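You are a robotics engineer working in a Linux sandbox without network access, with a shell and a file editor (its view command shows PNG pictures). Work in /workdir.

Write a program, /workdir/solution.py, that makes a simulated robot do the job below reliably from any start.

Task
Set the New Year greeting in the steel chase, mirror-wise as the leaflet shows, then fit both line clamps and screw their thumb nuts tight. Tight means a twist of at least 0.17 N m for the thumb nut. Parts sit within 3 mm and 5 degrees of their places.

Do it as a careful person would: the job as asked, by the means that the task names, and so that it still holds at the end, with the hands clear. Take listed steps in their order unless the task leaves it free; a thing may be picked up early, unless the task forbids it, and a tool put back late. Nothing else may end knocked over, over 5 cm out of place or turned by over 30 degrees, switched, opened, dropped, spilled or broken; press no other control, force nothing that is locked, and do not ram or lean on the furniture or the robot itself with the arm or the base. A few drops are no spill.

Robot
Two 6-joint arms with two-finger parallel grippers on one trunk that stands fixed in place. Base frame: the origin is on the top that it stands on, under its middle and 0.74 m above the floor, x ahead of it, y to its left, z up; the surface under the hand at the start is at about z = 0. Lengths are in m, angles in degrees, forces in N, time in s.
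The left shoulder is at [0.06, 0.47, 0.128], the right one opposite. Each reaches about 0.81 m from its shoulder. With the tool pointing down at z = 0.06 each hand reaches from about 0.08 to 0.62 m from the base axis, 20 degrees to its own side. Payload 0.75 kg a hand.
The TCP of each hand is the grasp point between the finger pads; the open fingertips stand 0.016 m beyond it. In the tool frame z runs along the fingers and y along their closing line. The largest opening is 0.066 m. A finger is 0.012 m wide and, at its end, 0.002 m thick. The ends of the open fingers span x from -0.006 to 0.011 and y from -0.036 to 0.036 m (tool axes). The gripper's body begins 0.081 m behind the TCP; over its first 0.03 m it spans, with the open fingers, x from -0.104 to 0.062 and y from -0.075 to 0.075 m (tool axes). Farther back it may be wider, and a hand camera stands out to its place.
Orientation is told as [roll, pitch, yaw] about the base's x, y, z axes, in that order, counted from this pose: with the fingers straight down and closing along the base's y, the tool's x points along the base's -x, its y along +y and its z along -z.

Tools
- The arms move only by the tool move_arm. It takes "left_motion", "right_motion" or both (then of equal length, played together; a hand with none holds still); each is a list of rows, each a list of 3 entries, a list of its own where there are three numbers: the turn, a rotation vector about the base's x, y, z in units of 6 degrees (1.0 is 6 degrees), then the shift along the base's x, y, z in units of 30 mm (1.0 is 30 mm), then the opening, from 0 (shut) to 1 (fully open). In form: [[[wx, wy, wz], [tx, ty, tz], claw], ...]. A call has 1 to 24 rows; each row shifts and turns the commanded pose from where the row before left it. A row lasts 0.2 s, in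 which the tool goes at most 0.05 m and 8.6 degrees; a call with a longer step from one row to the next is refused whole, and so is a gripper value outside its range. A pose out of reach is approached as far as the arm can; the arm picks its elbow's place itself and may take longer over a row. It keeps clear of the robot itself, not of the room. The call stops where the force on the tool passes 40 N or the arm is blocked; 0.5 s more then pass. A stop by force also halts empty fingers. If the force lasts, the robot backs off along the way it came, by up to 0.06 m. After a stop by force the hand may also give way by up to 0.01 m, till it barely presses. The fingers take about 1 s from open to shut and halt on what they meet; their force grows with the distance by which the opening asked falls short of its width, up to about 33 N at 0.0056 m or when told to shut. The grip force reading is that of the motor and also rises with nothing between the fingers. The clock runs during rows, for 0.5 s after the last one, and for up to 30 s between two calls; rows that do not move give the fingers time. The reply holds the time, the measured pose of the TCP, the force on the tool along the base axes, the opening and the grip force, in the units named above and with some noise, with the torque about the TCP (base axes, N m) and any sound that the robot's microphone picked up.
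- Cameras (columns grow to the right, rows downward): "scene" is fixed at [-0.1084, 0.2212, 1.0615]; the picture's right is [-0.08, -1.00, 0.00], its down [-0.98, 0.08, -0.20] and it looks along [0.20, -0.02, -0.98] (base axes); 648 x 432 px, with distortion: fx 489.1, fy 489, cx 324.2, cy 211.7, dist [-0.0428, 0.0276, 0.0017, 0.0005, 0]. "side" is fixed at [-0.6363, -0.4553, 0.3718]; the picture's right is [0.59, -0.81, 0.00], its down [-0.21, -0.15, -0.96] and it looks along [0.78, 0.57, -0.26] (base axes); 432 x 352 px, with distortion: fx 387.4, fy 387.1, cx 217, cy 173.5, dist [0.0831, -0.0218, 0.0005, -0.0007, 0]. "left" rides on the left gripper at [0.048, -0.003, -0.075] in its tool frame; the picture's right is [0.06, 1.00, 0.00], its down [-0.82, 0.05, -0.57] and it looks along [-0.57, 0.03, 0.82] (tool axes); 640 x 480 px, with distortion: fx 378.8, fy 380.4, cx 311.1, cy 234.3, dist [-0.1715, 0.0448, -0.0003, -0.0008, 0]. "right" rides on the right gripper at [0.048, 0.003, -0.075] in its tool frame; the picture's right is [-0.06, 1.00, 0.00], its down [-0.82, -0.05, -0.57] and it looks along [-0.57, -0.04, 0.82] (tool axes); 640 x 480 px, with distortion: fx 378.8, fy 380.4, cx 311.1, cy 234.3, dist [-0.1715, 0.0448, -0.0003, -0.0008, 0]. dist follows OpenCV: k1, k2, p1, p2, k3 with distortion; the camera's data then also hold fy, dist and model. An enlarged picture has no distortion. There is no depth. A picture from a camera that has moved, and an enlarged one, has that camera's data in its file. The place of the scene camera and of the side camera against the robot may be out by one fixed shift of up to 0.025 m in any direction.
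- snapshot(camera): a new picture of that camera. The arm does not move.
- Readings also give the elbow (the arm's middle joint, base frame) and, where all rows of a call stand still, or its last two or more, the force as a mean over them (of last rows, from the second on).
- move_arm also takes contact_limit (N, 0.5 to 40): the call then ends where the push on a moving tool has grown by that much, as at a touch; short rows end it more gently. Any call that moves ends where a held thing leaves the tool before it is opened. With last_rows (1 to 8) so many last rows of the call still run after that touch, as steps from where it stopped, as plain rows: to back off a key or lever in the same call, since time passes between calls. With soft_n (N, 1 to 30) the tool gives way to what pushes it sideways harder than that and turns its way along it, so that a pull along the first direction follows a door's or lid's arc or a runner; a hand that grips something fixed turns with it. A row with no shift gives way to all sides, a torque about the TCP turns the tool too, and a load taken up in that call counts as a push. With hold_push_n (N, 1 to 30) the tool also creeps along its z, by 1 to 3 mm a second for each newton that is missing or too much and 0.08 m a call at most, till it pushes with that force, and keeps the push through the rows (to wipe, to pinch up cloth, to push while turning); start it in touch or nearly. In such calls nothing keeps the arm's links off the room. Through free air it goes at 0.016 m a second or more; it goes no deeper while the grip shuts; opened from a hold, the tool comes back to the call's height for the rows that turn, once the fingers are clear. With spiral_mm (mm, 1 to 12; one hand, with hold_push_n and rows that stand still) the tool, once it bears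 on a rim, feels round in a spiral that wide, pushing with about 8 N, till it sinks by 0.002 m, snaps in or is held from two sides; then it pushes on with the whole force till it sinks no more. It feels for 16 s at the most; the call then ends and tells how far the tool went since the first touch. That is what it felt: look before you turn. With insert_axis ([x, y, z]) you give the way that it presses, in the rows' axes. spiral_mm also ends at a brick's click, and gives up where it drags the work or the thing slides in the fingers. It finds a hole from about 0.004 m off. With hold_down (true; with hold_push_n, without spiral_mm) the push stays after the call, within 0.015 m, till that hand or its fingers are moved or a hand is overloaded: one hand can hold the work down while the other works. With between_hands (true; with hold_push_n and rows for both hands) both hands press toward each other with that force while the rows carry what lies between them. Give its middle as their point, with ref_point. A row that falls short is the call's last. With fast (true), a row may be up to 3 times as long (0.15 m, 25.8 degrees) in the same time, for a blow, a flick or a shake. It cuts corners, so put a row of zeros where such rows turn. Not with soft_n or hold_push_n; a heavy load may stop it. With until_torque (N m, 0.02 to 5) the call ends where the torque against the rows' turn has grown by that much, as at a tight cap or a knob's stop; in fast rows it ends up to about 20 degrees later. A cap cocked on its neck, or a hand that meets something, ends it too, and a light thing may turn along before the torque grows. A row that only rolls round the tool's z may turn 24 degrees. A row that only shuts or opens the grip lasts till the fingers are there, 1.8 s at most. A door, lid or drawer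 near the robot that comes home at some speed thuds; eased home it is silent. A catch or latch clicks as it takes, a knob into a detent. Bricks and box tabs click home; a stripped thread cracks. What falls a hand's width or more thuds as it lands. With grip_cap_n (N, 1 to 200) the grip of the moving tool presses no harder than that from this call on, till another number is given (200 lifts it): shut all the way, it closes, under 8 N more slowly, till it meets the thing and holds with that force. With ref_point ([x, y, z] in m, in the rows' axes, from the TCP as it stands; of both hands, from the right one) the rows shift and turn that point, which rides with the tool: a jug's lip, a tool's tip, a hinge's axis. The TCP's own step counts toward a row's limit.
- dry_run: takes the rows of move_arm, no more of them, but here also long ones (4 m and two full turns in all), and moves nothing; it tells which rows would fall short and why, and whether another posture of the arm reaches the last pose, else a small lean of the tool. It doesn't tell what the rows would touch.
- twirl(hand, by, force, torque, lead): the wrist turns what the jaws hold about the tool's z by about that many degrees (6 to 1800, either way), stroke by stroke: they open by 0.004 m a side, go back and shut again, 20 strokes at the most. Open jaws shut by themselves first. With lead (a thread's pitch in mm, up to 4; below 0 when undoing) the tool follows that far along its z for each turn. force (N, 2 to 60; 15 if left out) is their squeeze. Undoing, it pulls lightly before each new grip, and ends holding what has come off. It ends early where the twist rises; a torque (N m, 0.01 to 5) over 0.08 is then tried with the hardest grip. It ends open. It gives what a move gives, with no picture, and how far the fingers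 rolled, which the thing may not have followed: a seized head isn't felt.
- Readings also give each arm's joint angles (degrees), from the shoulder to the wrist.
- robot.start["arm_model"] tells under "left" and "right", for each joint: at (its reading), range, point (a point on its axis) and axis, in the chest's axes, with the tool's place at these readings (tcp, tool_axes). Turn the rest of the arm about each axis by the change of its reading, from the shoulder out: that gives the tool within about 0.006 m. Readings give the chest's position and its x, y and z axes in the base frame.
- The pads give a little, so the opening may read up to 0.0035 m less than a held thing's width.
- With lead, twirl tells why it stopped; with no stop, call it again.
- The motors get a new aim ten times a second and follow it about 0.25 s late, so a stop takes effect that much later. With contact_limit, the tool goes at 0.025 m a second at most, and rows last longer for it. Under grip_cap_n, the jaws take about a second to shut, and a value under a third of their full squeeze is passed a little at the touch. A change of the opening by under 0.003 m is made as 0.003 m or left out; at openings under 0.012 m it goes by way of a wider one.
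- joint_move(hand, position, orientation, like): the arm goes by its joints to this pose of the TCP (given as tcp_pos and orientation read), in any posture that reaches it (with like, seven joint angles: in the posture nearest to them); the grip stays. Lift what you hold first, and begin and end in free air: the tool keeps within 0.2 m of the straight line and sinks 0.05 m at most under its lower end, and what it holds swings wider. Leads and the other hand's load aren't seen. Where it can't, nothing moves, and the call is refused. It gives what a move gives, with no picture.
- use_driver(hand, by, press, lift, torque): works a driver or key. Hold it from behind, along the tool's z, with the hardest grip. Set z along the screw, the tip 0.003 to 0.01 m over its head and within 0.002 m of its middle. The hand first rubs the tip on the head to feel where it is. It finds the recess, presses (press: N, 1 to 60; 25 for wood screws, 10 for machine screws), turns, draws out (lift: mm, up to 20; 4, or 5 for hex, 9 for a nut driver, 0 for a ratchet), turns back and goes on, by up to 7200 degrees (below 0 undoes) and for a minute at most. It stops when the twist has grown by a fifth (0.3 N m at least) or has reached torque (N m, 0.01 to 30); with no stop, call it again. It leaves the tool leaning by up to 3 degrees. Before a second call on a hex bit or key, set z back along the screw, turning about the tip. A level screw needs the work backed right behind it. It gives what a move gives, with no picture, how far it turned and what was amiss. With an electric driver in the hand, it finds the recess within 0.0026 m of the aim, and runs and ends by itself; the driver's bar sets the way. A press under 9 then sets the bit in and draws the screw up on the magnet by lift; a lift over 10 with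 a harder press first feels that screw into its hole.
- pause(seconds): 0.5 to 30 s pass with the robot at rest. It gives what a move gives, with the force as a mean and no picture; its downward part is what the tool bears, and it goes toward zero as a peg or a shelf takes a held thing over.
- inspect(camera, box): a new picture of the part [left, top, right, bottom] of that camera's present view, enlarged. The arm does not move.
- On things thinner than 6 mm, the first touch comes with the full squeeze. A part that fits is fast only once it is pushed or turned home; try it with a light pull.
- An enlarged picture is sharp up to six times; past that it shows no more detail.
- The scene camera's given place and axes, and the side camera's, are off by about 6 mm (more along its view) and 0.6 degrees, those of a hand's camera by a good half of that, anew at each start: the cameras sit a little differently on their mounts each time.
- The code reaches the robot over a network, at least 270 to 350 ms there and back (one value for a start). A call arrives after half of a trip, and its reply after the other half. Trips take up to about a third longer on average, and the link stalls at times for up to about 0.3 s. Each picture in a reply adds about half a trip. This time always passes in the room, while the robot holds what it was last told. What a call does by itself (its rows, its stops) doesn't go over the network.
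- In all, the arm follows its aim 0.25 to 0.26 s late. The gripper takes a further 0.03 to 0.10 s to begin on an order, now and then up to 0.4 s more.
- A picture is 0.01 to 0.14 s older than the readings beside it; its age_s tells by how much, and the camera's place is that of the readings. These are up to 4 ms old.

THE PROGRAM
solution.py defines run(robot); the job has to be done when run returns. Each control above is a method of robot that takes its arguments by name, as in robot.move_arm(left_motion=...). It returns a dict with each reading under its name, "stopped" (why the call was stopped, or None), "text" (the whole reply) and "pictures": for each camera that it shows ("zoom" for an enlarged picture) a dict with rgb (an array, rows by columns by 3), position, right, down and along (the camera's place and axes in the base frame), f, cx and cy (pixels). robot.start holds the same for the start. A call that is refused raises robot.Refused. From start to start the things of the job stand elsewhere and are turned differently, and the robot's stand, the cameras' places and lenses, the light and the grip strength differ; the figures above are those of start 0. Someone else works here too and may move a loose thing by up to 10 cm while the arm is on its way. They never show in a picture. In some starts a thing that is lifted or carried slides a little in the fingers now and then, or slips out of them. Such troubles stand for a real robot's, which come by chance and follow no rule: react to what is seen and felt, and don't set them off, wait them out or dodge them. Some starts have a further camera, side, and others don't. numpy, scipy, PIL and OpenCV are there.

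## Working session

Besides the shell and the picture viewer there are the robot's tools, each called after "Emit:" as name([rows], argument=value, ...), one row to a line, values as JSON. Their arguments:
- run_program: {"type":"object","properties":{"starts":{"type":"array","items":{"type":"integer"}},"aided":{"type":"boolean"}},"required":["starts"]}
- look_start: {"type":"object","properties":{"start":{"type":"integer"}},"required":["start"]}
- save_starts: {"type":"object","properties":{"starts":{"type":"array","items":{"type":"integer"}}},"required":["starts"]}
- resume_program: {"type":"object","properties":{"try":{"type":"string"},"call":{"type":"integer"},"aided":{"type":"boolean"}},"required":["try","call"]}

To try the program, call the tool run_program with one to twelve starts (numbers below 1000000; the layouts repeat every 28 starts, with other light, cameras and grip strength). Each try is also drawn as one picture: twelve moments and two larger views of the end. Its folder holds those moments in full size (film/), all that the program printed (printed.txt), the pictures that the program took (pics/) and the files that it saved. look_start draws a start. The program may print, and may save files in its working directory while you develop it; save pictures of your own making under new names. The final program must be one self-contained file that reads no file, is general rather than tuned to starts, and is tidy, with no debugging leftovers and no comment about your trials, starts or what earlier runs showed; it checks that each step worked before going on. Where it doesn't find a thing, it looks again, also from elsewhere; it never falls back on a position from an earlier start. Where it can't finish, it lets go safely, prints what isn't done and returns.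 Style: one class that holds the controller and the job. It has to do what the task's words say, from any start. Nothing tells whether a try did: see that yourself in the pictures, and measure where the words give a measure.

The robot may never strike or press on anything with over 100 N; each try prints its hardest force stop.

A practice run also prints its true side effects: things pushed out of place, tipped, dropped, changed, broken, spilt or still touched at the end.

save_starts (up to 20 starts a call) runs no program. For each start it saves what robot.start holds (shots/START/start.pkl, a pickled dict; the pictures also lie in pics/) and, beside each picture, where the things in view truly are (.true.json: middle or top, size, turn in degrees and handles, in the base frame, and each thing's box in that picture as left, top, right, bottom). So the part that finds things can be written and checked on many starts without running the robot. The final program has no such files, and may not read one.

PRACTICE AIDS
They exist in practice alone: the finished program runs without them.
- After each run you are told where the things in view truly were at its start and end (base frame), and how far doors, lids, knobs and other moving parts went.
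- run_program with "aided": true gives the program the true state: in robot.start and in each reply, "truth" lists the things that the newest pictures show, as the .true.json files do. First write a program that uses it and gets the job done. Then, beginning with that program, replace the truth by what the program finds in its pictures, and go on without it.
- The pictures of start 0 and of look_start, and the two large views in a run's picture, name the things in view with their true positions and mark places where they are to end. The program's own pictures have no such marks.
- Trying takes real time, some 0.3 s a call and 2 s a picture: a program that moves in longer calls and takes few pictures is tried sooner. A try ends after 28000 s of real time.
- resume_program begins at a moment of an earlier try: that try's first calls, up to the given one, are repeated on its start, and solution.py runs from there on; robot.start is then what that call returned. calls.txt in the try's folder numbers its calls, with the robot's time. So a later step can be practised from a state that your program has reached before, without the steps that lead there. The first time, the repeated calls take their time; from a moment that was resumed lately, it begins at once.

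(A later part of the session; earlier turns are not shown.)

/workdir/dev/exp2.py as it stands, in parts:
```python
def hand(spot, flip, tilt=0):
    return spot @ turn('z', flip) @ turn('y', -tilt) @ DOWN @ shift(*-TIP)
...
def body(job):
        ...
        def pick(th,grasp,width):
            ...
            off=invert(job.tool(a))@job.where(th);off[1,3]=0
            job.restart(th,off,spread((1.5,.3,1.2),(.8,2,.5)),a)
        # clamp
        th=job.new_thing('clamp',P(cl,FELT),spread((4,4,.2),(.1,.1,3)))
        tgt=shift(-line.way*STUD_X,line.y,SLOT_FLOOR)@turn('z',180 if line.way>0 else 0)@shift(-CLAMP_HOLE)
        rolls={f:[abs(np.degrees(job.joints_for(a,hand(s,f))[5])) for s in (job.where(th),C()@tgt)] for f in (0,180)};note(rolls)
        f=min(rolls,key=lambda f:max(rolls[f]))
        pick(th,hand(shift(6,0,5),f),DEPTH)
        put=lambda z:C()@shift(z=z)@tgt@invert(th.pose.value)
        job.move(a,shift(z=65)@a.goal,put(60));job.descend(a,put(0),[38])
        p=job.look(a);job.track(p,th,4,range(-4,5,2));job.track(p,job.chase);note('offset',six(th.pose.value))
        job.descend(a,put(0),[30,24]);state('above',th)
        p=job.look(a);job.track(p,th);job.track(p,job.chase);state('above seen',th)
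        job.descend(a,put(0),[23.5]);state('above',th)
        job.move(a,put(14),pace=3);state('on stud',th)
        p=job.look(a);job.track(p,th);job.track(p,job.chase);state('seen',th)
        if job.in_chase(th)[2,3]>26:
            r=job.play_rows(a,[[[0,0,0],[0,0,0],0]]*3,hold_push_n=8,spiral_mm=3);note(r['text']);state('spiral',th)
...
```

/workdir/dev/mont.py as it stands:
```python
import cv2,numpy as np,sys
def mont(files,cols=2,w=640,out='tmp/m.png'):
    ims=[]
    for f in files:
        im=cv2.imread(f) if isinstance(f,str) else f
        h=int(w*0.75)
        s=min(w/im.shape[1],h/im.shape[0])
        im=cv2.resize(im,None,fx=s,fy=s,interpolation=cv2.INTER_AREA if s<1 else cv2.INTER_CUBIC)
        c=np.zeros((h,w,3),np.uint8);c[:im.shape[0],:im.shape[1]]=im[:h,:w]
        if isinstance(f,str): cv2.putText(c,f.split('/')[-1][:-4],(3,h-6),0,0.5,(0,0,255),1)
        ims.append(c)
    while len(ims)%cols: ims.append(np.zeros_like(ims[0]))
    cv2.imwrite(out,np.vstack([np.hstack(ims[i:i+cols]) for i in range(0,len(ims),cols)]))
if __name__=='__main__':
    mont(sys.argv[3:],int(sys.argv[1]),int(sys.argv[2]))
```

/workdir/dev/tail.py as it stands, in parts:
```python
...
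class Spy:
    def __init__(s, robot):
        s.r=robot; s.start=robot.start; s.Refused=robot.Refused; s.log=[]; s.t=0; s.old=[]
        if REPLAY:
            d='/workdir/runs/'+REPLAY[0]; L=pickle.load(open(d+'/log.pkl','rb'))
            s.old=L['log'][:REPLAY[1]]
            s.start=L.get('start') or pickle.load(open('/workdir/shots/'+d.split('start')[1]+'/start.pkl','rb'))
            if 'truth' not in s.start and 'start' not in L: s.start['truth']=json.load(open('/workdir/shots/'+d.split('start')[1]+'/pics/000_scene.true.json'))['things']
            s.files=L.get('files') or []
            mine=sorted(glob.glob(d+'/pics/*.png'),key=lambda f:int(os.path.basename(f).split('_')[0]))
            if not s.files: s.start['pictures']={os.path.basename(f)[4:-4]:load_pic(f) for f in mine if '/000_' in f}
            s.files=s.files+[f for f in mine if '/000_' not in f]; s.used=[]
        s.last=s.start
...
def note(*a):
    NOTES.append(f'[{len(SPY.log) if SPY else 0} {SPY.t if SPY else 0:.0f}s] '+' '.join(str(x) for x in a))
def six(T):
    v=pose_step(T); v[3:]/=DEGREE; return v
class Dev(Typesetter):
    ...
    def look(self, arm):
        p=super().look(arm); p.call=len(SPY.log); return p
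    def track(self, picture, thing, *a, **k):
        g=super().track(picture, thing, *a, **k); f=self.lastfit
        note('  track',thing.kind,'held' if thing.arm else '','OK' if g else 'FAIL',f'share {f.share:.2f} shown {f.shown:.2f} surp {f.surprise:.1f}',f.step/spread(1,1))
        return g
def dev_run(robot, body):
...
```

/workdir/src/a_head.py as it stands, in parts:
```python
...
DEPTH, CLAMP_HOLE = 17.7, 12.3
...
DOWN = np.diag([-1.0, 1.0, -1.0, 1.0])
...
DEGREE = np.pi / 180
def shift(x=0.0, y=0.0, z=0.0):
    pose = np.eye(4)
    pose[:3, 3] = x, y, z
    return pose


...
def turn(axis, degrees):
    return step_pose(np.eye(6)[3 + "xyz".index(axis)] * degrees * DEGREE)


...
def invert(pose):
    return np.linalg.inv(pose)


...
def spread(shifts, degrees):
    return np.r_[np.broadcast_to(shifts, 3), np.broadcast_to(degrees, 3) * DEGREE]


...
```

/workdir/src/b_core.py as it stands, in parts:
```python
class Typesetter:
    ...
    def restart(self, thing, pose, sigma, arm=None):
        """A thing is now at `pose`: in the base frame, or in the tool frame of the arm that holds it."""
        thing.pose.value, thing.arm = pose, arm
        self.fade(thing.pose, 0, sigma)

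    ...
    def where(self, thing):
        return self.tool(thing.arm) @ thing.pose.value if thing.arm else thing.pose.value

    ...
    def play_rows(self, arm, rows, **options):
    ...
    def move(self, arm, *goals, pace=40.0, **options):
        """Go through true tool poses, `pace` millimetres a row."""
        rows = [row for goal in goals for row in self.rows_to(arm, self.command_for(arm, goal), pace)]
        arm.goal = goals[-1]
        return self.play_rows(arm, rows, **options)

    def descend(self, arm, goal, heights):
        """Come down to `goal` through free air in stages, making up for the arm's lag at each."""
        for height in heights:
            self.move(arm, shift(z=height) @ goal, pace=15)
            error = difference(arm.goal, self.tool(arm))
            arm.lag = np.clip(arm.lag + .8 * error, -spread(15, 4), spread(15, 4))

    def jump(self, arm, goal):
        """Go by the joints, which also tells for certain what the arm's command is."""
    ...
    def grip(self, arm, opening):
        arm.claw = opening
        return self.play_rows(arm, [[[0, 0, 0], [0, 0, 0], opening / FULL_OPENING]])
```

```bash
cd /workdir && python - <<'E'
import pickle,numpy as np
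np.set_printoptions(precision=2,suppress=True,linewidth=220)
L=pickle.load(open('runs/011_start20/log.pkl','rb'))['log']
for i,(n,kw,r) in enumerate(L):
    if i>=126 and i<175 and 'right_tcp_pos' in r:
        m=np.array([np.r_[a,b,c] for a,b,c in kw.get('right_motion',[[[0]*3,[0]*3,0]])])
        print(i+1,'turn',m[:,:3].sum(0)*6,'sh',m[:,3:6].sum(0)*30,'|',np.array(r['right_tcp_pos'])*1e3,np.array(r['right_orientation']),np.array(r['right_joint angles']),np.array(r['right_ft_force']),r['right_opening'])
E
python dev/mont.py 3 520 $(ls runs/011_start20/pics/*_right.png | sed -n '2,7p')
```

```text
128 turn [-0.3  -0.23  0.17] sh [-1.14  0.29 -5.12] | [252.2 -28.   53.3] [-2.   1.2 97.6] [ 67.5  29.9   0.   80.6  -2.5  69.6 -29.3] [0.9 2.3 3.5] 0.024
129 turn [-0.31 -0.17  0.12] sh [-0.72 -0.15 -5.65] | [251.7 -28.6  48. ] [-2.   1.2 97.7] [ 67.5  30.2   0.   81.3  -2.6  68.6 -29.3] [0.9 1.8 4.1] 0.024
131 turn [-0.14 -0.28  0.06] sh [-0.34  0.38 -1.11] | [251.7 -28.6  47.9] [-2.   1.2 97.7] [ 67.5  30.2   0.   81.3  -2.6  68.6 -29.3] [1.5 2.2 4. ] 0.024
132 turn [-0.18 -0.25  0.08] sh [-0.39  0.36 -7.35] | [250.6 -28.1  41.9] [-2.3  1.1 98. ] [ 67.7  30.5   0.   82.1  -2.8  67.3 -29.3] [1.1 3.4 5. ] 0.024
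134 turn [  10.5    -5.06 -179.62] sh [0. 0. 0.] | [250.1 -28.   39.6] [  3.9  -3.4 -80.9] [ 68.8  31.3   0.   81.2  -5.5  68.5 151.6] [-0.8 -7.4 -0.3] 0.024
135 turn [0. 0. 0.] sh [0. 0. 0.] | [249.2 -29.4  38.8] [  3.6  -3.8 -82.1] [ 68.8  31.5   0.   81.1  -5.3  69.  152.7] [-1.2 -5.6  1.1] 0.0329
136 turn [ -9.33   4.5  159.66] sh [0. 0. 0.] | [247.3 -27.9  33.2] [-2.7  0.6 77.8] [68.2 31.2  0.  82.7 -3.  66.4 -8.5] [1.2 4.3 0.5] 0.0329
138 turn [ -8.83   4.26 151.18] sh [0. 0. 0.] | [249.2 -30.4  38.2] [   4.5   -1.3 -131.2] [  68.3   32.1    0.    80.1   -4.1   70.5 -159.1] [ -2.9 -10.5  -0.3] 0.0329
139 turn [0. 0. 0.] sh [0. 0. 1.] | [249.2 -30.4  38.2] [   4.6   -1.3 -130.8] [  68.3   32.1    0.    80.1   -4.2   70.5 -159.5] [ -4.3 -10.9  -0.3] 0.0329
140 turn [0. 0. 0.] sh [0. 0. 0.] | [248.6 -29.9  38.2] [   4.5   -1.2 -130.5] [  68.4   32.1    0.    80.1   -4.1   70.4 -159.6] [-2.4 -6.6  1.3] 0.0235
141 turn [  18.66   -8.99 -319.33] sh [ 0.05 -0.03 -0.9 ] | [250.2 -30.9  36.4] [  3.8  -3.7 -89.7] [ 68.6  31.8   0.   81.   -5.2  69.3 160.1] [ -4.  -10.6  -1.3] 0.0235
142 turn [0. 0. 0.] sh [0. 0. 0.] | [249.6 -30.3  36.6] [  3.8  -3.6 -90.2] [ 68.7  31.8   0.   81.   -5.2  69.3 160.7] [-0.9 -3.8  0.9] 0.0335
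143 turn [ -9.33   4.5  159.66] sh [0. 0. 0.] | [249.2 -27.4  34.1] [-3.   0.  69.1] [68.1 31.1  0.  82.5 -3.3 66.3  0.2] [1.1 5.5 0.8] 0.0335
145 turn [ -9.34   4.5  159.86] sh [0. 0. 0.] | [249.1 -30.5  37.2] [   4.4   -1.2 -131. ] [  68.3   32.1    0.    80.2   -4.    70.2 -159.4] [-2.3 -8.3 -0.1] 0.0335
146 turn [0. 0. 0.] sh [0. 0. 1.] | [249.1 -30.6  37.3] [   4.5   -1.3 -130.6] [  68.3   32.1    0.    80.2   -4.1   70.3 -159.7] [ -3.6 -10.3  -0.3] 0.0335
147 turn [0. 0. 0.] sh [0. 0. 0.] | [248.4 -30.   38.2] [   4.5   -1.2 -130.4] [  68.4   32.1    0.    80.1   -4.1   70.4 -159.8] [-2.8 -9.5  0.5] 0.024
148 turn [  18.66   -8.99 -319.33] sh [ 0.05 -0.03 -0.9 ] | [250.2 -30.7  36.5] [  3.8  -3.6 -89.4] [ 68.6  31.8   0.   81.1  -5.1  69.1 159.8] [ -2.7 -11.8   0.2] 0.0238
149 turn [0. 0. 0.] sh [0. 0. 0.] | [249.3 -30.3  36.6] [  3.8  -3.6 -90.3] [ 68.7  31.8   0.   80.9  -5.2  69.3 160.8] [ -4.4 -12.8  -0.7] 0.0327
150 turn [ -9.33   4.5  159.66] sh [0. 0. 0.] | [249.  -28.   34.1] [-3.  -0.1 69.4] [68.1 31.   0.  82.7 -3.2 66.2 -0.1] [2.1 3.4 0.8] 0.0327
152 turn [ -9.32   4.49 159.56] sh [0. 0. 0.] | [248.6 -30.5  37. ] [   4.5   -1.1 -131.2] [  68.4   32.     0.    80.4   -4.1   70.1 -159. ] [-3.3 -9.8 -0.4] 0.0327
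153 turn [0. 0. 0.] sh [0. 0. 1.] | [248.6 -30.5  37.2] [   4.6   -1.2 -130.8] [  68.4   32.1    0.    80.4   -4.2   70.2 -159.4] [ -3.3 -12.2  -0.6] 0.0327
154 turn [0. 0. 0.] sh [0. 0. 0.] | [248.1 -30.1  37.2] [   4.5   -1.1 -130.6] [  68.5   32.1    0.    80.4   -4.2   70.1 -159.5] [-1.7 -5.7  1.6] 0.0238
155 turn [  18.66   -8.99 -319.33] sh [ 0.05 -0.03 -0.9 ] | [250.2 -31.4  35.9] [  3.8  -3.6 -89.6] [ 68.6  31.7   0.   81.4  -5.1  68.9 160. ] [ -4.1 -12.   -0.8] 0.0235
156 turn [0. 0. 0.] sh [0. 0. 0.] | [249.5 -30.7  36.9] [  3.8  -3.7 -90.2] [ 68.7  31.7   0.   81.   -5.2  69.3 160.7] [ -4.  -10.9  -0.7] 0.0335
157 turn [ -9.33   4.5  159.66] sh [0. 0. 0.] | [249.8 -27.8  34.2] [-3.1 -0.2 69.7] [68.1 31.1  0.  82.7 -3.4 66.1 -0.4] [ 0.5  2.  -0.5] 0.0335
159 turn [ -9.31   4.48 159.27] sh [0. 0. 0.] | [249.1 -29.7  36.7] [   4.4   -1.1 -131.2] [  68.3   32.2    0.    80.2   -4.    70.1 -159.1] [-2.9 -8.1 -0.2] 0.0335
160 turn [0. 0. 0.] sh [0. 0. 1.] | [249.3 -29.8  36.7] [   4.5   -1.1 -130.9] [  68.4   32.2    0.    80.1   -4.2   70.2 -159.3] [-3.6 -7.2  0.3] 0.0335
161 turn [0. 0. 0.] sh [0. 0. 0.] | [248.6 -29.7  36.8] [   4.6   -1.2 -130.8] [  68.5   32.2    0.    80.1   -4.2   70.3 -159.3] [-4.4 -9.1  0. ] 0.024
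162 turn [  18.66   -8.99 -319.33] sh [ 0.05 -0.03 -0.9 ] | [250.1 -30.2  35.5] [  3.9  -3.5 -90. ] [ 68.7  31.8   0.   81.1  -5.2  68.9 160.5] [-2.  -9.5 -0.1] 0.0235
163 turn [0. 0. 0.] sh [0. 0. 0.] | [248.3 -30.2  35.6] [  3.9  -3.7 -90.9] [ 68.9  31.9   0.   81.1  -5.3  69.2 161.6] [ -4.6 -10.4  -0.3] 0.0335
164 turn [ -9.33   4.5  159.66] sh [0. 0. 0.] | [250.4 -28.1  33.9] [-3.3 -0.3 68.9] [68.  31.   0.  82.8 -3.6 66.   0.6] [1.9 3.1 0. ] 0.0335
166 turn [ -9.36   4.51 160.26] sh [0. 0. 0.] | [249.  -30.3  36.3] [   4.5   -1.1 -131. ] [  68.4   32.2    0.    80.4   -4.2   70.1 -159.2] [-3.8 -9.2  0.2] 0.0335
167 turn [0. 0. 0.] sh [0. 0. 1.] | [249.  -30.3  36.3] [   4.5   -1.2 -130.4] [  68.4   32.2    0.    80.4   -4.2   70.1 -159.8] [-3.4 -8.8 -0.4] 0.0335
168 turn [0. 0. 0.] sh [0. 0. 0.] | [248.6 -29.8  36.3] [   4.6   -1.2 -130.3] [  68.5   32.3    0.    80.2   -4.2   70.2 -159.9] [ -4.5 -12.8   1. ] 0.024
169 turn [  18.66   -8.99 -319.33] sh [ 0.05 -0.03 -0.9 ] | [250.1 -30.5  35.3] [  3.9  -3.5 -90.1] [ 68.7  31.8   0.   81.2  -5.2  68.9 160.6] [ -2.2 -10.7  -0.3] 0.024
170 turn [0. 0. 0.] sh [0. 0. 0.] | [248.8 -29.6  35.3] [  3.9  -3.5 -90.4] [ 68.8  31.9   0.   81.   -5.3  69.  161.1] [0.9 2.1 2.2] 0.0329
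171 turn [ -9.33   4.5  159.66] sh [0. 0. 0.] | [254.2 -26.   31.5] [-3.2 -0.9 67.6] [67.7 31.4  0.  82.5 -3.5 65.2  1.5] [ 8.7 17.   0. ] 0.0329
173 turn [ -9.42   4.54 161.16] sh [0. 0. 0.] | [248.8 -30.8  36.3] [   4.5   -1.3 -129.4] [  68.4   32.1    0.    80.5   -4.2   70.  -160.8] [ -4.7 -11.8  -0.6] 0.0329
174 turn [0. 0. 0.] sh [0. 0. 1.] | [248.9 -30.9  36.3] [   4.5   -1.3 -128.9] [  68.4   32.1    0.    80.5   -4.2   70.  -161.3] [ -4.4 -11.7   0.1] 0.0329
175 turn [0. 0. 0.] sh [0. 0. 0.] | [249.  -30.8  36.3] [   4.7   -1.4 -128.8] [  68.4   32.2    0.    80.4   -4.4   70.2 -161.3] [ -4.2 -11.6  -0.6] 0.0
```

View /workdir/tmp/m.png

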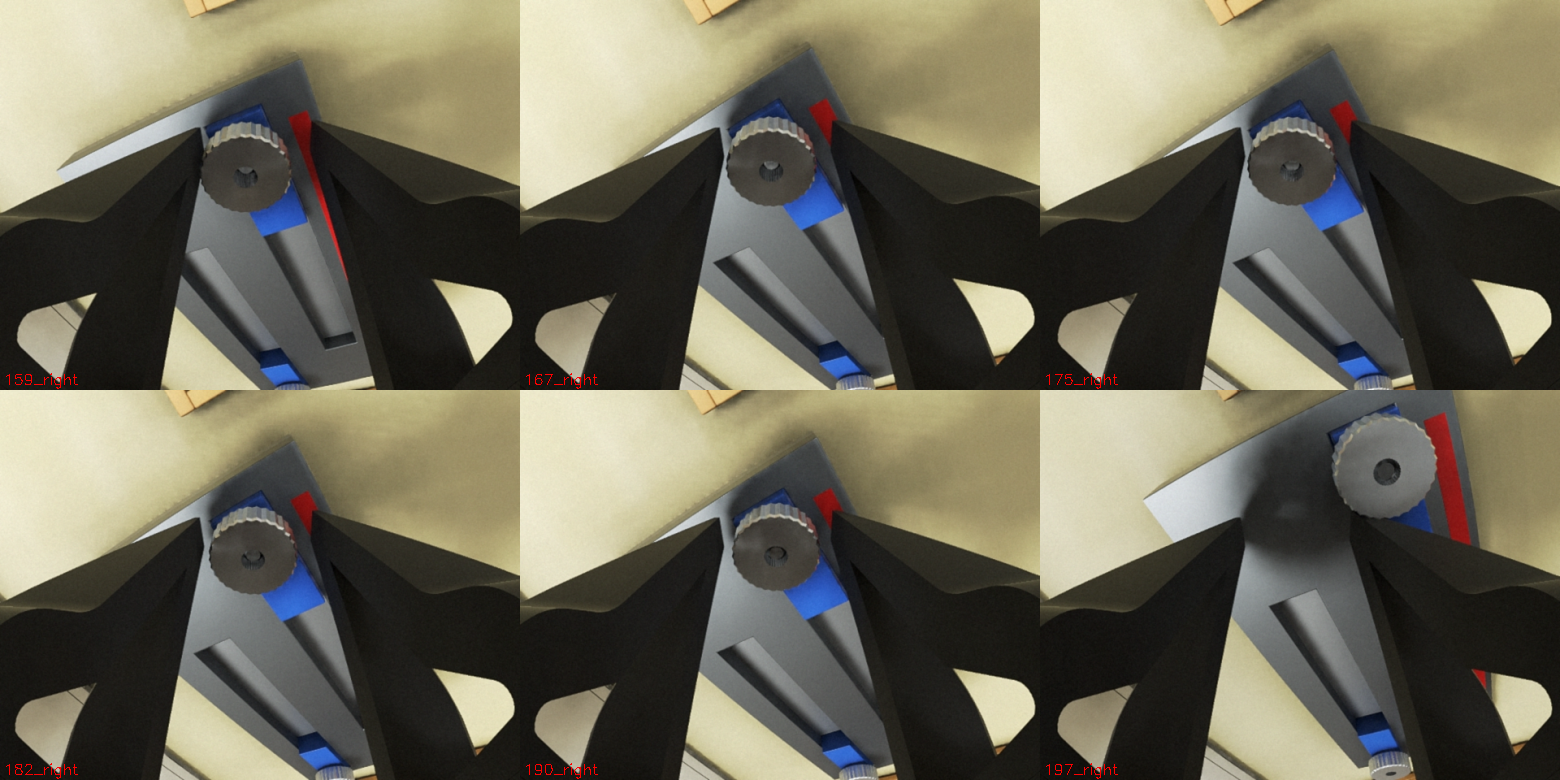

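```bash
cd /workdir && cat > dev/exp4.py <<'E'
def body(job):
    park=lambda a: shift(330,440*a.side,160)@DOWN
    for a in job.arms[::-1]: job.jump(a,park(a))
    a=job.arms[1]
    def show(tag):
        r=SPY.last
        note(tag,a.reading[:3,3],'z',a.reading[:2,2]/DEGREE,'j',np.degrees(a.joints),'F',r[a.name+'_ft_force'],'T',r[a.name+'_ft_torque'])
    def roll(deg,ax,per=23,**o):
        n=int(np.ceil(abs(deg)/per))
        job.play_rows(a,[[(ax*deg/n/6).tolist(),[0,0,0],a.claw/66]]*n,**o);show(f'roll {deg}')
    P=lambda h:shift(250,-30,100)@turn('z',h)@DOWN
    job.jump(a,P(67));show('jump')
    job.grip(a,66);show('still');job.grip(a,60);show('still')
    for d in (80,80,-80,-80,-80,-80,80,80): roll(d,a.aim[:3,2])
    job.jump(a,P(67));show('jump')
    ax=a.reading[:3,2].copy()
    for d in (80,80,-80,-80,-80,-80,80,80): roll(d,ax)
    for h in (67,-13,-93,-13,67,147,227,147,67): job.jump(a,P(h));show(f'jump {h}')
    r=SPY.dry_run(right_motion=[[[0,0,0],[0,0,1],1]]);note(r['text'],{k:v for k,v in r.items() if k!='text'})
    r=SPY.dry_run(right_motion=[[[0,0,0],[-8,1,0],1],[[0,0,0],[25,1,0],1]]);note(r['text'],{k:v for k,v in r.items() if k!='text'})
    # stepwise staircase to see the dead band
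    for d in [(0,0,-1)]*6+[(0,0,1)]*12+[(1,0,0)]*6+[(-1,0,0)]*12+[(0,1,0)]*6+[(0,-1,0)]*12:
        job.play_rows(a,[[[0,0,0],(np.array(d)/30).tolist(),a.claw/66]]);show(d)
def run(robot): dev_run(robot,body)
E
cat src/a_head.py src/b_core.py dev/tail.py dev/exp4.py > solution.py; python dev/fake.py 20
```

```text
Traceback (most recent call last):
  File "/workdir/dev/fake.py", line 19, in <module>
    sp=importlib.util.spec_from_file_location('sol','/workdir/solution.py');m=importlib.util.module_from_spec(sp);sp.loader.exec_module(m);os.chdir('/workdir/tmp');m.run(Fake(int(sys.argv[1])))
                                                                                                                                                                    ~~~~~^^^^^^^^^^^^^^^^^^^^^^^^
  File "/workdir/solution.py", line 683, in run
    def run(robot): dev_run(robot,body)
                    ~~~~~~~^^^^^^^^^^^^
  File "/workdir/solution.py", line 658, in dev_run
    open('notes.txt','w').write('\n'.join(NOTES)+'\n'); pickle.dump(dict(log=SPY.log,fits=FITS,start=start,files=getattr(SPY,'used',None)),open('log.pkl','wb'))
                                                        ~~~~~~~~~~~^^^^^^^^^^^^^^^^^^^^^^^^^^^^^^^^^^^^^^^^^^^^^^^^^^^^^^^^^^^^^^^^^^^^^^^^^^^^^^^^^^^^^^^^^^^^^
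AttributeError: Can't get local object 'Spy.__getattr__.<locals>.call'
```

Emit:
run_program(starts=[20], aided=true)

```text
start 20: the program crashed; ended at 107 s after 87 calls; force stops 0; side effects: none; picture: runs/012_start20/film.png
truly, at the start (base frame, m): steel type chase middle [0.27, 0.054, 0.015], turned -88.0 degrees; blank spacer middle [0.172, -0.105, 0.017], turned -91.0 degrees; letter h type middle [0.324, 0.351, 0.019], turned -94.0 degrees; letter a type middle [0.22, 0.306, 0.019], turned -94.0 degrees; letter p type middle [0.122, -0.104, 0.019], turned -91.0 degrees; letter p type middle [0.174, 0.361, 0.019], turned -94.0 degrees; letter y type middle [0.267, 0.251, 0.019], turned -94.0 degrees; blank spacer middle [0.167, 0.258, 0.017], turned -94.0 degrees; line clamp middle [0.318, 0.276, 0.013], turned -94.0 degrees; star type middle [0.121, -0.156, 0.019], turned -91.0 degrees; figure two type middle [0.171, -0.157, 0.019], turned -91.0 degrees; figure nought type middle [0.07, -0.206, 0.019], turned -91.0 degrees; figure two type middle [0.17, 0.309, 0.019], turned -94.0 degrees; figure seven type middle [0.073, -0.103, 0.019], turned -91.0 degrees; star type middle [0.224, 0.358, 0.019], turned -94.0 degrees; line clamp middle [0.222, -0.134, 0.013], turned -91.0 degrees
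truly, at the end (base frame, m): steel type chase middle [0.27, 0.054, 0.015], turned -88.0 degrees; blank spacer middle [0.172, -0.105, 0.017], turned -91.0 degrees; letter h type middle [0.324, 0.351, 0.019], turned -94.0 degrees; letter a type middle [0.22, 0.306, 0.019], turned -94.0 degrees; letter p type middle [0.122, -0.104, 0.019], turned -91.0 degrees; letter p type middle [0.174, 0.361, 0.019], turned -94.0 degrees; letter y type middle [0.267, 0.251, 0.019], turned -94.0 degrees; blank spacer middle [0.167, 0.258, 0.017], turned -94.0 degrees; line clamp middle [0.318, 0.276, 0.013], turned -94.0 degrees; star type middle [0.121, -0.156, 0.019], turned -91.0 degrees; figure two type middle [0.171, -0.157, 0.019], turned -91.0 degrees; figure nought type middle [0.07, -0.206, 0.019], turned -91.0 degrees; figure two type middle [0.17, 0.309, 0.019], turned -94.0 degrees; figure seven type middle [0.073, -0.103, 0.019], turned -91.0 degrees; star type middle [0.224, 0.358, 0.019], turned -94.0 degrees; line clamp middle [0.222, -0.134, 0.013], turned -91.0 degrees
Traceback (most recent call last):
  File "solution.py", line 683, in run
    def run(robot): dev_run(robot,body)
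                    ~~~~~~~^^^^^^^^^^^^
  File "solution.py", line 658, in dev_run
    open('notes.txt','w').write('\n'.join(NOTES)+'\n'); pickle.dump(dict(log=SPY.log,fits=FITS,start=start,files=getattr(SPY,'used',None)),open('log.pkl','wb'))
                                                        ~~~~~~~~~~~^^^^^^^^^^^^^^^^^^^^^^^^^^^^^^^^^^^^^^^^^^^^^^^^^^^^^^^^^^^^^^^^^^^^^^^^^^^^^^^^^^^^^^^^^^^^^
AttributeError: Can't get local object 'Spy.__getattr__.<locals>.call'
```

```bash
cd /workdir && sed -i "s/s.t=0; s.old=\[\]/s.t=0; s.old=[]; s.used=[]/; s/files=getattr(SPY,'used',None)/files=SPY.used/" dev/tail.py; cut -c1-260 runs/012_start20/notes.txt
```

```text
[3 5s] jump [249.4 -33.5  94. ] z [-0.28 -0.64] j [66.6 26.7 77.9  0.  76.1 -0.1] F [-3.8, -11.0, -1.7] T [0.27, -0.08, -0.02]
[4 6s] still [249.5 -32.8  93.8] z [-0.19 -0.68] j [66.6 26.8 77.8 -0.1 76.2 -0.1] F [-4.8, -11.5, -2.7] T [0.32, -0.03, -0.02]
[5 7s] still [249.4 -32.6  93.6] z [-0.39 -0.92] j [66.6 27.1 77.4  0.  76.6 -0.5] F [-1.7, -5.8, 0.5] T [-0.14, 0.03, 0.05]
[6 9s] roll 80 [249.3 -31.8  94.2] z [-0.39 -0.84] j [66.6 27.1 77.2  0.1 76.6 78.9] F [0.8, 1.5, 2.5] T [-0.3, 0.06, 0.02]
[7 10s] roll 80 [249.5 -31.7  94.2] z [-0.33 -0.79] j [ 66.6  27.1  77.2   0.   76.6 158.8] F [-4.6, -10.3, -1.1] T [0.32, -0.05, 0.01]
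[8 12s] roll -80 [249.5 -31.6  94. ] z [-0.41 -0.83] j [66.6 27.1 77.1  0.1 76.6 80.3] F [1.4, 2.0, 2.6] T [-0.26, 0.21, -0.05]
[9 14s] roll -80 [249.5 -31.5  94. ] z [-0.41 -0.69] j [66.6 27.1 77.1  0.1 76.6  0.3] F [0.8, 2.2, 1.8] T [-0.29, 0.2, -0.03]
[10 15s] roll -80 [250.4 -31.7  93.8] z [-0.14 -0.75] j [ 66.6  27.2  77.2  -0.2  76.4 -79.7] F [0.4, -1.5, 1.0] T [0.13, -0.03, 0.01]
[11 17s] roll -80 [249.5 -31.9  93.9] z [-0.4  -0.86] j [  66.6   27.1   77.2    0.    76.6 -159.9] F [-3.4, -6.0, 0.2] T [0.0, -0.07, -0.03]
[12 18s] roll 80 [249.6 -31.4  93.9] z [-0.43 -0.67] j [ 66.6  27.2  77.2   0.   76.5 -81. ] F [-1.6, -5.4, -0.8] T [0.22, -0.05, -0.04]
[13 20s] roll 80 [249.8 -31.5  93.9] z [-0.17 -0.69] j [66.6 27.2 77.2 -0.1 76.5 -1.1] F [-0.3, -1.4, 0.8] T [0.21, 0.0, -0.05]
[14 21s] jump [249.9 -31.5  93.9] z [-0.18 -0.68] j [66.6 27.2 77.2 -0.1 76.5 -0.8] F [-2.4, -6.1, -0.4] T [0.29, -0.02, 0.0]
[15 23s] roll 80 [249.6 -32.4  94. ] z [ 0.33 -1.3 ] j [66.9 27.2 77.2 -0.7 76.8 79.4] F [-3.3, -9.9, -2.0] T [0.29, -0.13, 0.01]
[16 24s] roll 80 [249.  -32.1  94. ] z [-0.29 -2.19] j [ 66.9  27.9  76.   -0.6  78.2 159.4] F [-4.8, -12.5, -2.2] T [0.24, -0.16, 0.02]
[17 26s] roll -80 [249.6 -31.3  91.8] z [ 0.06 -1.87] j [66.9 27.9 76.4 -0.8 77.4 80.6] F [2.7, 5.8, 2.8] T [-0.25, 0.06, 0.01]
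[18 28s] roll -80 [249.  -31.5  88.8] z [-0.41 -1.46] j [66.8 27.9 76.9 -0.2 76.8  0.2] F [2.6, 6.7, 2.0] T [-0.26, 0.0, 0.0]
[19 29s] roll -80 [247.6 -32.5  89.1] z [-1.32 -1.65] j [ 66.6  27.9  76.9   0.5  77.2 -80.3] F [-2.2, -5.6, -1.5] T [0.27, -0.19, 0.04]
[20 31s] roll -80 [249.5 -32.6  93.4] z [-0.88 -1.93] j [  66.6   27.9   76.     0.    78.1 -159.7] F [-4.7, -9.3, -1.0] T [0.11, -0.07, -0.02]
[21 33s] roll 80 [248.8 -31.2  92.1] z [-1.13 -1.42] j [ 66.5  27.9  76.3   0.5  77.6 -81.4] F [0.0, 0.5, 0.7] T [-0.05, -0.06, 0.02]
[22 34s] roll 80 [250.6 -31.6  89. ] z [-0.58 -1.38] j [66.5 28.  76.8  0.  76.8 -0.9] F [1.7, 4.8, 0.9] T [0.02, 0.05, -0.03]
[23 35s] jump 67 [250.6 -31.6  89. ] z [-0.59 -1.38] j [66.5 28.  76.8  0.  76.8 -0.5] F [2.4, 2.6, 0.4] T [0.03, 0.02, 0.01]
[24 37s] jump -13 [249.2 -31.3  87.9] z [-0.72 -1.38] j [66.6 28.  77.1  0.2 76.5 78.9] F [2.1, 5.0, 0.1] T [-0.05, -0.02, 0.06]
[25 39s] jump -93 [249.1 -31.   87.8] z [-0.66 -1.27] j [ 66.6  28.   77.1   0.1  76.4 159.2] F [3.1, 6.2, 1.2] T [-0.21, 0.01, 0.04]
[26 41s] jump -13 [249.6 -31.6  87.1] z [-0.63 -1.39] j [66.6 28.  77.2  0.  76.3 79.7] F [1.1, 1.3, -1.5] T [0.03, -0.1, 0.0]
[27 43s] jump 67 [249.4 -31.5  87.1] z [-0.64 -1.25] j [66.6 28.  77.2  0.1 76.3 -0.3] F [0.6, 1.9, -0.5] T [0.08, -0.07, 0.01]
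[28 46s] jump 147 [249.6 -32.5  87. ] z [-0.54 -1.56] j [ 66.6  28.   77.2  -0.1  76.5 -80.1] F [-1.9, -2.9, -2.8] T [0.22, -0.15, -0.04]
[29 48s] jump 227 [249.7 -32.1  87. ] z [-0.59 -1.5 ] j [  66.6   28.    77.2   -0.1   76.4 -160. ] F [1.2, 2.2, -0.7] T [-0.01, -0.04, -0.03]
[30 50s] jump 147 [249.4 -32.3  87. ] z [-0.62 -1.51] j [ 66.6  28.   77.2  -0.1  76.5 -80.4] F [0.2, 1.9, -0.8] T [-0.1, 0.12, 0.01]
[31 52s] jump 67 [249.6 -32.3  87. ] z [-0.53 -1.51] j [66.6 28.  77.2 -0.1 76.5 -0.4] F [0.2, 1.1, -0.9] T [-0.1, 0.1, 0.01]
[32 52s] TEXT ['every row is in reach']
[32 52s] every row is in reach {'stopped': None, 'every row is in reach': '', 'truth': [{'name': 'steel type chase', 'centre': [0.27, 0.054, 0.015], 'size': [0.21, 0.092, 0.029], 'yaw': -88.0, 'tilt': 0, 'foot_top_z': [0.0, 0.029]}, {'name': 'blank spacer', 'c
[33 52s] TEXT ["right hand would fall short: row 1, 2 (row 1: the arm would meet the robot's body; short by 0.06 m and 0.0 degrees; no clear posture reaches the last pose from here)"]
[33 52s] right hand would fall short: row 1, 2 (row 1: the arm would meet the robot's body; short by 0.06 m and 0.0 degrees; no clear posture reaches the last pose from here) {'stopped': None, 'right hand would fall short': "row 1, 2 (row 1: the arm would meet
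[34 53s] (0, 0, -1) [249.6 -32.3  87. ] z [-0.53 -1.51] j [66.6 28.  77.2 -0.1 76.5 -0.4] F [1.2, 2.7, 1.5] T [-0.27, 0.17, 0.0]
[35 54s] (0, 0, -1) [249.5 -31.3  87.2] z [-0.46 -1.33] j [66.7 28.  77.2 -0.1 76.3 -0.3] F [3.5, 6.8, 0.9] T [-0.3, 0.21, 0.03]
[36 55s] (0, 0, -1) [249.5 -31.2  86.7] z [-0.42 -1.23] j [66.7 28.  77.3 -0.1 76.1 -0.3] F [3.3, 7.6, 2.9] T [-0.28, 0.2, 0.02]
[37 56s] (0, 0, -1) [249.6 -31.1  86.1] z [-0.42 -1.23] j [66.7 28.  77.3 -0.1 76.  -0.3] F [3.0, 7.9, 2.2] T [-0.23, 0.17, 0.02]
[38 57s] (0, 0, -1) [249.5 -31.3  85.4] z [-0.42 -1.23] j [66.7 28.  77.6 -0.1 75.8 -0.3] F [2.4, 6.3, 2.3] T [-0.27, 0.2, -0.02]
[39 58s] (0, 0, -1) [249.6 -31.1  85.4] z [-0.38 -1.14] j [66.7 28.  77.6 -0.1 75.7 -0.3] F [2.4, 5.1, 2.1] T [-0.29, 0.19, 0.01]
[40 59s] (0, 0, 1) [249.6 -31.   85.4] z [-0.38 -1.14] j [66.7 28.  77.6 -0.1 75.7 -0.3] F [2.9, 3.7, 0.4] T [0.14, -0.05, 0.02]
[41 60s] (0, 0, 1) [249.5 -31.3  85.4] z [-0.42 -1.23] j [66.7 28.  77.6 -0.1 75.8 -0.3] F [-1.9, -2.0, -0.6] T [0.28, -0.13, 0.04]
[42 61s] (0, 0, 1) [249.5 -31.3  85.4] z [-0.42 -1.23] j [66.7 28.  77.6 -0.1 75.8 -0.3] F [0.2, -2.7, -2.2] T [0.28, -0.12, 0.03]
[43 62s] (0, 0, 1) [249.4 -31.7  85.4] z [-0.46 -1.33] j [66.7 28.  77.6 -0.1 75.9 -0.3] F [0.5, -2.1, -2.3] T [0.28, -0.11, 0.04]
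[44 63s] (0, 0, 1) [249.1 -32.5  85.1] z [-0.54 -1.51] j [66.7 28.  77.6 -0.1 76.2 -0.3] F [-2.5, -5.5, -2.8] T [0.27, -0.13, 0.0]
[45 64s] (0, 0, 1) [248.6 -33.   85.1] z [-0.61 -1.69] j [66.7 28.  77.6 -0.1 76.4 -0.3] F [-1.3, -4.7, -3.3] T [0.3, -0.13, -0.02]
[46 65s] (0, 0, 1) [248.6 -33.   85.9] z [-0.65 -1.79] j [66.7 28.  77.4 -0.1 76.6 -0.3] F [-2.7, -5.4, -4.2] T [0.29, -0.1, 0.02]
[47 66s] (0, 0, 1) [248.6 -33.1  86.4] z [-0.69 -1.88] j [66.7 28.  77.3 -0.1 76.8 -0.3] F [-2.1, -6.3, -4.0] T [0.31, -0.13, 0.0]
[48 67s] (0, 0, 1) [248.7 -32.9  88. ] z [-0.69 -1.88] j [66.7 28.  77.  -0.1 77.1 -0.3] F [-2.7, -5.9, -3.8] T [0.27, -0.12, 0.02]
[49 68s] (0, 0, 1) [248.6 -33.1  88.1] z [-0.69 -1.88] j [66.7 28.  77.  -0.1 77.2 -0.3] F [-2.3, -4.7, -3.7] T [0.25, -0.1, 0.03]
[50 69s] (0, 0, 1) [248.7 -32.9  89.1] z [-0.73 -1.97] j [66.7 28.  76.8 -0.1 77.3 -0.3] F [-1.8, -1.5, -3.7] T [0.23, -0.08, -0.03]
[51 70s] (0, 0, 1) [248.6 -33.1  89.1] z [-0.73 -1.97] j [66.7 28.  76.8 -0.1 77.4 -0.3] F [-1.7, -4.5, -3.9] T [0.27, -0.12, 0.03]
[52 71s] (1, 0, 0) [248.6 -33.2  89.1] z [-0.73 -1.97] j [66.7 28.  76.8 -0.1 77.4 -0.3] F [-2.4, -3.8, -3.3] T [0.28, -0.07, -0.05]
[53 72s] (1, 0, 0) [248.6 -33.2  89.1] z [-0.77 -2.06] j [66.7 28.  76.8 -0.1 77.4 -0.3] F [-1.9, -4.9, -4.0] T [0.31, -0.09, -0.01]
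[54 73s] (1, 0, 0) [249.5 -32.2  91. ] z [-0.65 -1.79] j [66.6 27.9 76.4 -0.1 77.6 -0.3] F [-2.8, -6.2, -4.1] T [0.27, -0.1, -0.02]
[55 74s] (1, 0, 0) [250.9 -32.5  91.5] z [-0.65 -1.79] j [66.5 27.9 76.3 -0.1 77.6 -0.5] F [-3.6, -6.5, -3.6] T [0.25, -0.12, -0.04]
[56 76s] (1, 0, 0) [252.3 -31.8  92.9] z [-0.54 -1.51] j [66.4 27.9 76.1 -0.1 77.7 -0.6] F [-3.6, -6.8, -3.3] T [0.29, -0.09, -0.04]
[57 76s] (1, 0, 0) [253.4 -32.3  93. ] z [-0.54 -1.51] j [66.2 27.9 76.1 -0.1 77.7 -0.7] F [-3.8, -8.2, -3.4] T [0.27, -0.13, 0.0]
[58 78s] (-1, 0, 0) [253.4 -32.3  93.5] z [-0.57 -1.6 ] j [66.2 27.9 75.9 -0.1 77.8 -0.7] F [-3.7, -6.8, -3.1] T [0.28, -0.11, -0.01]
[59 79s] (-1, 0, 0) [253.4 -32.3  93.5] z [-0.57 -1.6 ] j [66.2 27.9 75.9 -0.1 77.9 -0.7] F [-0.4, -2.7, -2.3] T [0.16, -0.05, -0.02]
[60 80s] (-1, 0, 0) [253.2 -32.2  93.5] z [-0.57 -1.6 ] j [66.2 27.9 75.9 -0.1 77.9 -0.7] F [0.6, -0.9, -1.6] T [0.09, -0.03, 0.03]
[61 81s] (-1, 0, 0) [252.  -31.9  93.2] z [-0.57 -1.6 ] j [66.4 28.  75.9 -0.1 77.9 -0.7] F [1.0, 1.9, -0.2] T [0.03, 0.02, 0.02]
[62 82s] (-1, 0, 0) [251.3 -31.3  93.4] z [-0.57 -1.6 ] j [66.5 28.  75.9 -0.1 77.9 -0.5] F [1.2, 1.6, 0.2] T [0.02, 0.03, 0.02]
[63 83s] (-1, 0, 0) [250.5 -31.   93.6] z [-0.57 -1.6 ] j [66.6 28.  75.9 -0.1 77.9 -0.5] F [2.3, 7.5, 0.4] T [-0.08, 0.07, 0.03]
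[64 84s] (-1, 0, 0) [249.  -31.1  93. ] z [-0.61 -1.7 ] j [66.7 28.  76.  -0.1 77.9 -0.3] F [4.1, 9.6, 1.0] T [-0.19, 0.12, 0.01]
[65 85s] (-1, 0, 0) [248.3 -31.2  92.4] z [-0.65 -1.79] j [66.8 28.  76.1 -0.1 77.9 -0.2] F [4.5, 9.1, 1.3] T [-0.27, 0.15, -0.02]
[66 86s] (-1, 0, 0) [247.7 -31.4  91.9] z [-0.69 -1.88] j [66.9 28.  76.2 -0.1 77.9 -0.1] F [4.8, 8.6, 1.5] T [-0.29, 0.17, 0.04]
[67 87s] (-1, 0, 0) [246.6 -32.   90.6] z [-0.73 -1.97] j [67.  28.  76.5 -0.1 77.7  0. ] F [4.9, 9.9, 1.3] T [-0.3, 0.17, 0.03]
[68 88s] (-1, 0, 0) [245.9 -31.8  90.3] z [-0.73 -1.97] j [67.1 28.  76.5 -0.1 77.7  0.1] F [3.4, 8.5, 0.6] T [-0.11, 0.1, 0.02]
[69 89s] (-1, 0, 0) [244.7 -32.2  89.6] z [-0.81 -2.15] j [67.2 28.  76.7 -0.1 77.7  0.2] F [4.6, 9.9, 1.9] T [-0.24, 0.13, 0.04]
[70 90s] (0, 1, 0) [244.6 -32.1  89.6] z [-0.81 -2.15] j [67.2 28.  76.7 -0.1 77.6  0.2] F [3.9, 6.4, -1.0] T [-0.11, 0.08, 0.01]
[71 91s] (0, 1, 0) [244.3 -31.9  89.6] z [-0.81 -2.15] j [67.2 28.  76.7 -0.1 77.6  0.3] F [1.7, 1.4, -2.1] T [0.02, 0.02, 0.02]
[72 92s] (0, 1, 0) [243.6 -31.5  89.4] z [-0.81 -2.15] j [67.3 28.  76.7 -0.1 77.6  0.4] F [-1.5, -4.1, -2.9] T [0.11, -0.03, 0.01]
[73 93s] (0, 1, 0) [244.2 -29.8  91.4] z [-0.65 -1.79] j [67.3 28.  76.3 -0.1 77.7  0.4] F [-2.8, -6.2, -4.4] T [0.27, -0.08, 0.06]
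[74 94s] (0, 1, 0) [244.6 -28.7  93.2] z [-0.57 -1.6 ] j [67.3 28.  76.  -0.1 77.8  0.4] F [-2.5, -7.4, -4.5] T [0.26, -0.09, 0.02]
[75 95s] (0, 1, 0) [243.8 -27.2  94.2] z [-0.5  -1.42] j [67.5 28.  75.7 -0.1 77.8  0.5] F [-3.0, -9.2, -3.2] T [0.31, -0.09, -0.01]
[76 96s] (0, -1, 0) [243.8 -27.2  94.2] z [-0.5  -1.42] j [67.5 28.  75.7 -0.1 77.8  0.5] F [-3.0, -6.9, -3.2] T [0.31, -0.11, 0.01]
[77 97s] (0, -1, 0) [243.8 -27.2  94.2] z [-0.5  -1.42] j [67.5 28.  75.7 -0.1 77.8  0.5] F [-0.7, -1.6, -0.4] T [0.14, -0.06, 0.0]
[78 98s] (0, -1, 0) [243.8 -27.2  94.2] z [-0.5  -1.42] j [67.5 28.  75.7 -0.1 77.8  0.5] F [3.1, 8.3, 0.7] T [0.0, 0.02, 0.01]
[79 99s] (0, -1, 0) [243.6 -28.1  93.3] z [-0.57 -1.6 ] j [67.5 28.  76.  -0.1 77.8  0.5] F [2.7, 8.2, 2.3] T [-0.17, 0.05, 0.0]
[80 100s] (0, -1, 0) [243.  -30.1  91.2] z [-0.73 -1.97] j [67.4 28.  76.4 -0.1 77.8  0.5] F [3.8, 9.5, 1.2] T [-0.28, 0.13, -0.03]
[81 101s] (0, -1, 0) [243.  -31.1  89.5] z [-0.81 -2.15] j [67.4 28.  76.7 -0.1 77.7  0.5] F [4.3, 10.0, 1.0] T [-0.3, 0.15, 0.0]
[82 102s] (0, -1, 0) [242.8 -32.   88.5] z [-0.85 -2.24] j [67.4 28.  76.9 -0.1 77.6  0.5] F [3.7, 11.7, 1.0] T [-0.32, 0.16, -0.04]
[83 103s] (0, -1, 0) [242.7 -32.9  87.2] z [-0.93 -2.43] j [67.4 28.  77.2 -0.1 77.5  0.5] F [4.9, 11.8, 0.7] T [-0.28, 0.14, -0.03]
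[84 104s] (0, -1, 0) [242.5 -33.8  86. ] z [-1.01 -2.61] j [67.3 28.  77.4 -0.1 77.4  0.5] F [4.8, 14.4, -0.6] T [-0.29, 0.12, -0.04]
[85 105s] (0, -1, 0) [243.2 -34.9  86.1] z [-0.97 -2.52] j [67.2 27.8 77.7 -0.1 77.3  0.3] F [4.0, 12.7, -0.8] T [-0.19, 0.12, -0.08]
[86 106s] (0, -1, 0) [243.1 -36.1  85.9] z [-1.01 -2.61] j [67.2 27.6 78.  -0.1 77.2  0.3] F [4.9, 13.8, 0.1] T [-0.23, 0.14, -0.03]
[87 107s] (0, -1, 0) [242.7 -37.   85.4] z [-1.01 -2.61] j [67.1 27.4 78.4 -0.1 77.   0.3] F [4.7, 13.2, -0.6] T [-0.3, 0.14, -0.04]
[87 107s] left offsets [0. 0. 0. 0. 0. 0.] seat [ 48.   -2.4 -75. ]
[87 107s] right offsets [0. 0. 0. 0. 0. 0.] seat [ 48.    2.4 -75. ]
```

```bash
cd /workdir && python - <<'E'
import pickle,numpy as np
np.set_printoptions(precision=1,suppress=True,linewidth=220)
L=pickle.load(open('runs/010_start0/log.pkl','rb'))['log']
for i,h in ((26,'left'),(28,'left'),(29,'left'),(96,'right'),(97,'right')):
    n,kw,r=L[i-1]
    m=np.array([np.r_[a,b,c] for a,b,c in kw[h+'_motion']])
    print(i,np.array(r[h+'_tcp_pos'])*1e3,r[h+'_opening'],r['time_s'],r['stopped']);print((m[:6]*[6,6,6,30,30,30,66]))
print(L[28][2]['text'])
E
ls runs/010_start0/film; python dev/mont.py 3 520 runs/010_start0/pics/0{28,32,38}_left.png
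```

```text
26 [188.9 251.9  28.3] 0.0319 33.7 None
[[ 0.2 -0.   0.3 -0.6  0.2 -1.1 31.7]]
28 [189.  252.   28.2] 0.0173 35.6 None
[[0. 0. 0. 0. 0. 0. 0.]]
29 [189. 240.  89.] 0.0 37.7 stopped in row 5 (left hand): the held thing left the tool; the commanded pose is now the measured one
[[-0.1  0.  -0.3 -0.9 -0.2 32.8  0. ]
 [-0.1  0.  -0.3 -0.9 -0.2 32.8  0. ]
 [ 0.1 -0.1  8.1  2.2 -7.8 -0.2  0. ]
 [ 0.1 -0.1  8.1  2.2 -7.8 -0.2  0. ]
 [ 0.1 -0.1  8.1  2.2 -7.8 -0.2  0. ]
 [ 0.1 -0.1  8.1  2.2 -7.8 -0.2  0. ]]
96 [ 175.7 -229.5   26.5] 0.0173 272.6 None
[[0. 0. 0. 0. 0. 0. 0.]]
97 [ 165.2 -146.1   86.5] 0.0 275.0 stopped in row 5 (right hand): the held thing left the tool; the commanded pose is now the measured one
[[-0.1 -0.3 -0.2  0.2 -0.6 32.6  0. ]
 [-0.1 -0.3 -0.2  0.2 -0.6 32.6  0. ]
 [ 0.1 -0.  -0.2 -3.6 36.7 -1.   0. ]
 [ 0.1 -0.  -0.2 -3.6 36.7 -1.   0. ]
 [ 0.1 -0.  -0.2 -3.6 36.7 -1.   0. ]
 [ 0.1 -0.  -0.2 -3.6 36.7 -1.   0. ]]
time_s: 37.7
left_tcp_pos: [0.189, 0.24, 0.089]
left_orientation: [-1.1, 0.4, -69.9]
left_ft_force: [-0.1, 0.4, -0.8]
left_ft_torque: [-0.19, -0.1, 0.05]
left_opening: 0.0
left_grip_force: 25.6
left_joint angles: [59.9, -10.6, 0.0, 129.6, 1.2, 61.7, -10.5]
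left_elbow: [0.0621, 0.467, 0.4341]
right_tcp_pos: [0.3299, -0.4404, 0.1532]
right_orientation: [-0.2, 1.5, -0.1]
right_ft_force: [2.8, -0.4, 1.3]
right_ft_torque: [0.07, 0.17, -0.01]
right_opening: 0.066
right_grip_force: 0.2
right_joint angles: [6.3, -13.5, 0.0, 119.1, 0.0, 75.9, 6.4]
right_elbow: [0.0479, -0.471, 0.4337]
left joints allow a turn about the tool's z of: [160.0, -180.0]
chest position: [0.0001, 0.0, 0.128]
chest axes: [[1.0, 0.0, 0.0], [0.0, 1.0, 0.0], [0.0, 0.0, 1.0]]
stopped in row 5 (left hand): the held thing left the tool; the commanded pose is now the measured one
00_0s.png
01_12s.png
02_23s.png
03_42s.png
04_54s.png
05_68s.png
06_80s.png
07_235s.png
08_261s.png
09_310s.png
10_440s.png
11_510s.png[ WARN:0@0.016] global loadsave.cpp:275 findDecoder imread_('runs/010_start0/pics/032_left.png'): can't open/read file: check file path/integrity
Traceback (most recent call last):
  File "/workdir/dev/mont.py", line 15, in <module>
    mont(sys.argv[3:],int(sys.argv[1]),int(sys.argv[2]))
    ~~~~^^^^^^^^^^^^^^^^^^^^^^^^^^^^^^^^^^^^^^^^^^^^^^^^
  File "/workdir/dev/mont.py", line 7, in mont
    s=min(w/im.shape[1],h/im.shape[0])
            ^^^^^^^^
AttributeError: 'NoneType' object has no attribute 'shape'
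```

```bash
cd /workdir && python - <<'E'
s=open('/workdir/dev/exp2.py').read()
s=s.replace("""        put=lambda z:C()@shift(z=z)@tgt@invert(th.pose.value)
""","""        for rep,(pace,off,dep) in enumerate(((8,6,5),(40,6,5),(40,0,5),(40,6,3),(40,6,5),(40,6,5))):
            if rep: pick(th,hand(shift(off,0,dep),f),DEPTH)
            w=job.where(th);g=a.goal
            r=job.move(a,shift(z=65)@g,shift(20,0,65)@g,shift(z=65)@g,pace=pace)
            p=job.look(a);job.track(p,th,4,range(-4,5,2));note('REP',rep,pace,off,dep,r['stopped'],a.opening,six(th.pose.value))
            if a.opening>10:
                job.descend(a,w@invert(th.pose.value),[15,0]);job.grip(a,32);job.move(a,shift(z=40)@a.goal)
            job.restart(th,w,spread((5,5,.2),(.1,.1,6)))
        return
""")
s=s.replace("def run(robot)","REPLAY=('010_start0',28)\ndef run(robot)")
open('/workdir/dev/exp5.py','w').write(s)
E
cat src/a_head.py src/b_core.py dev/tail.py dev/exp5.py > solution.py; python dev/fake.py 0
```

```text
cpu 1
```

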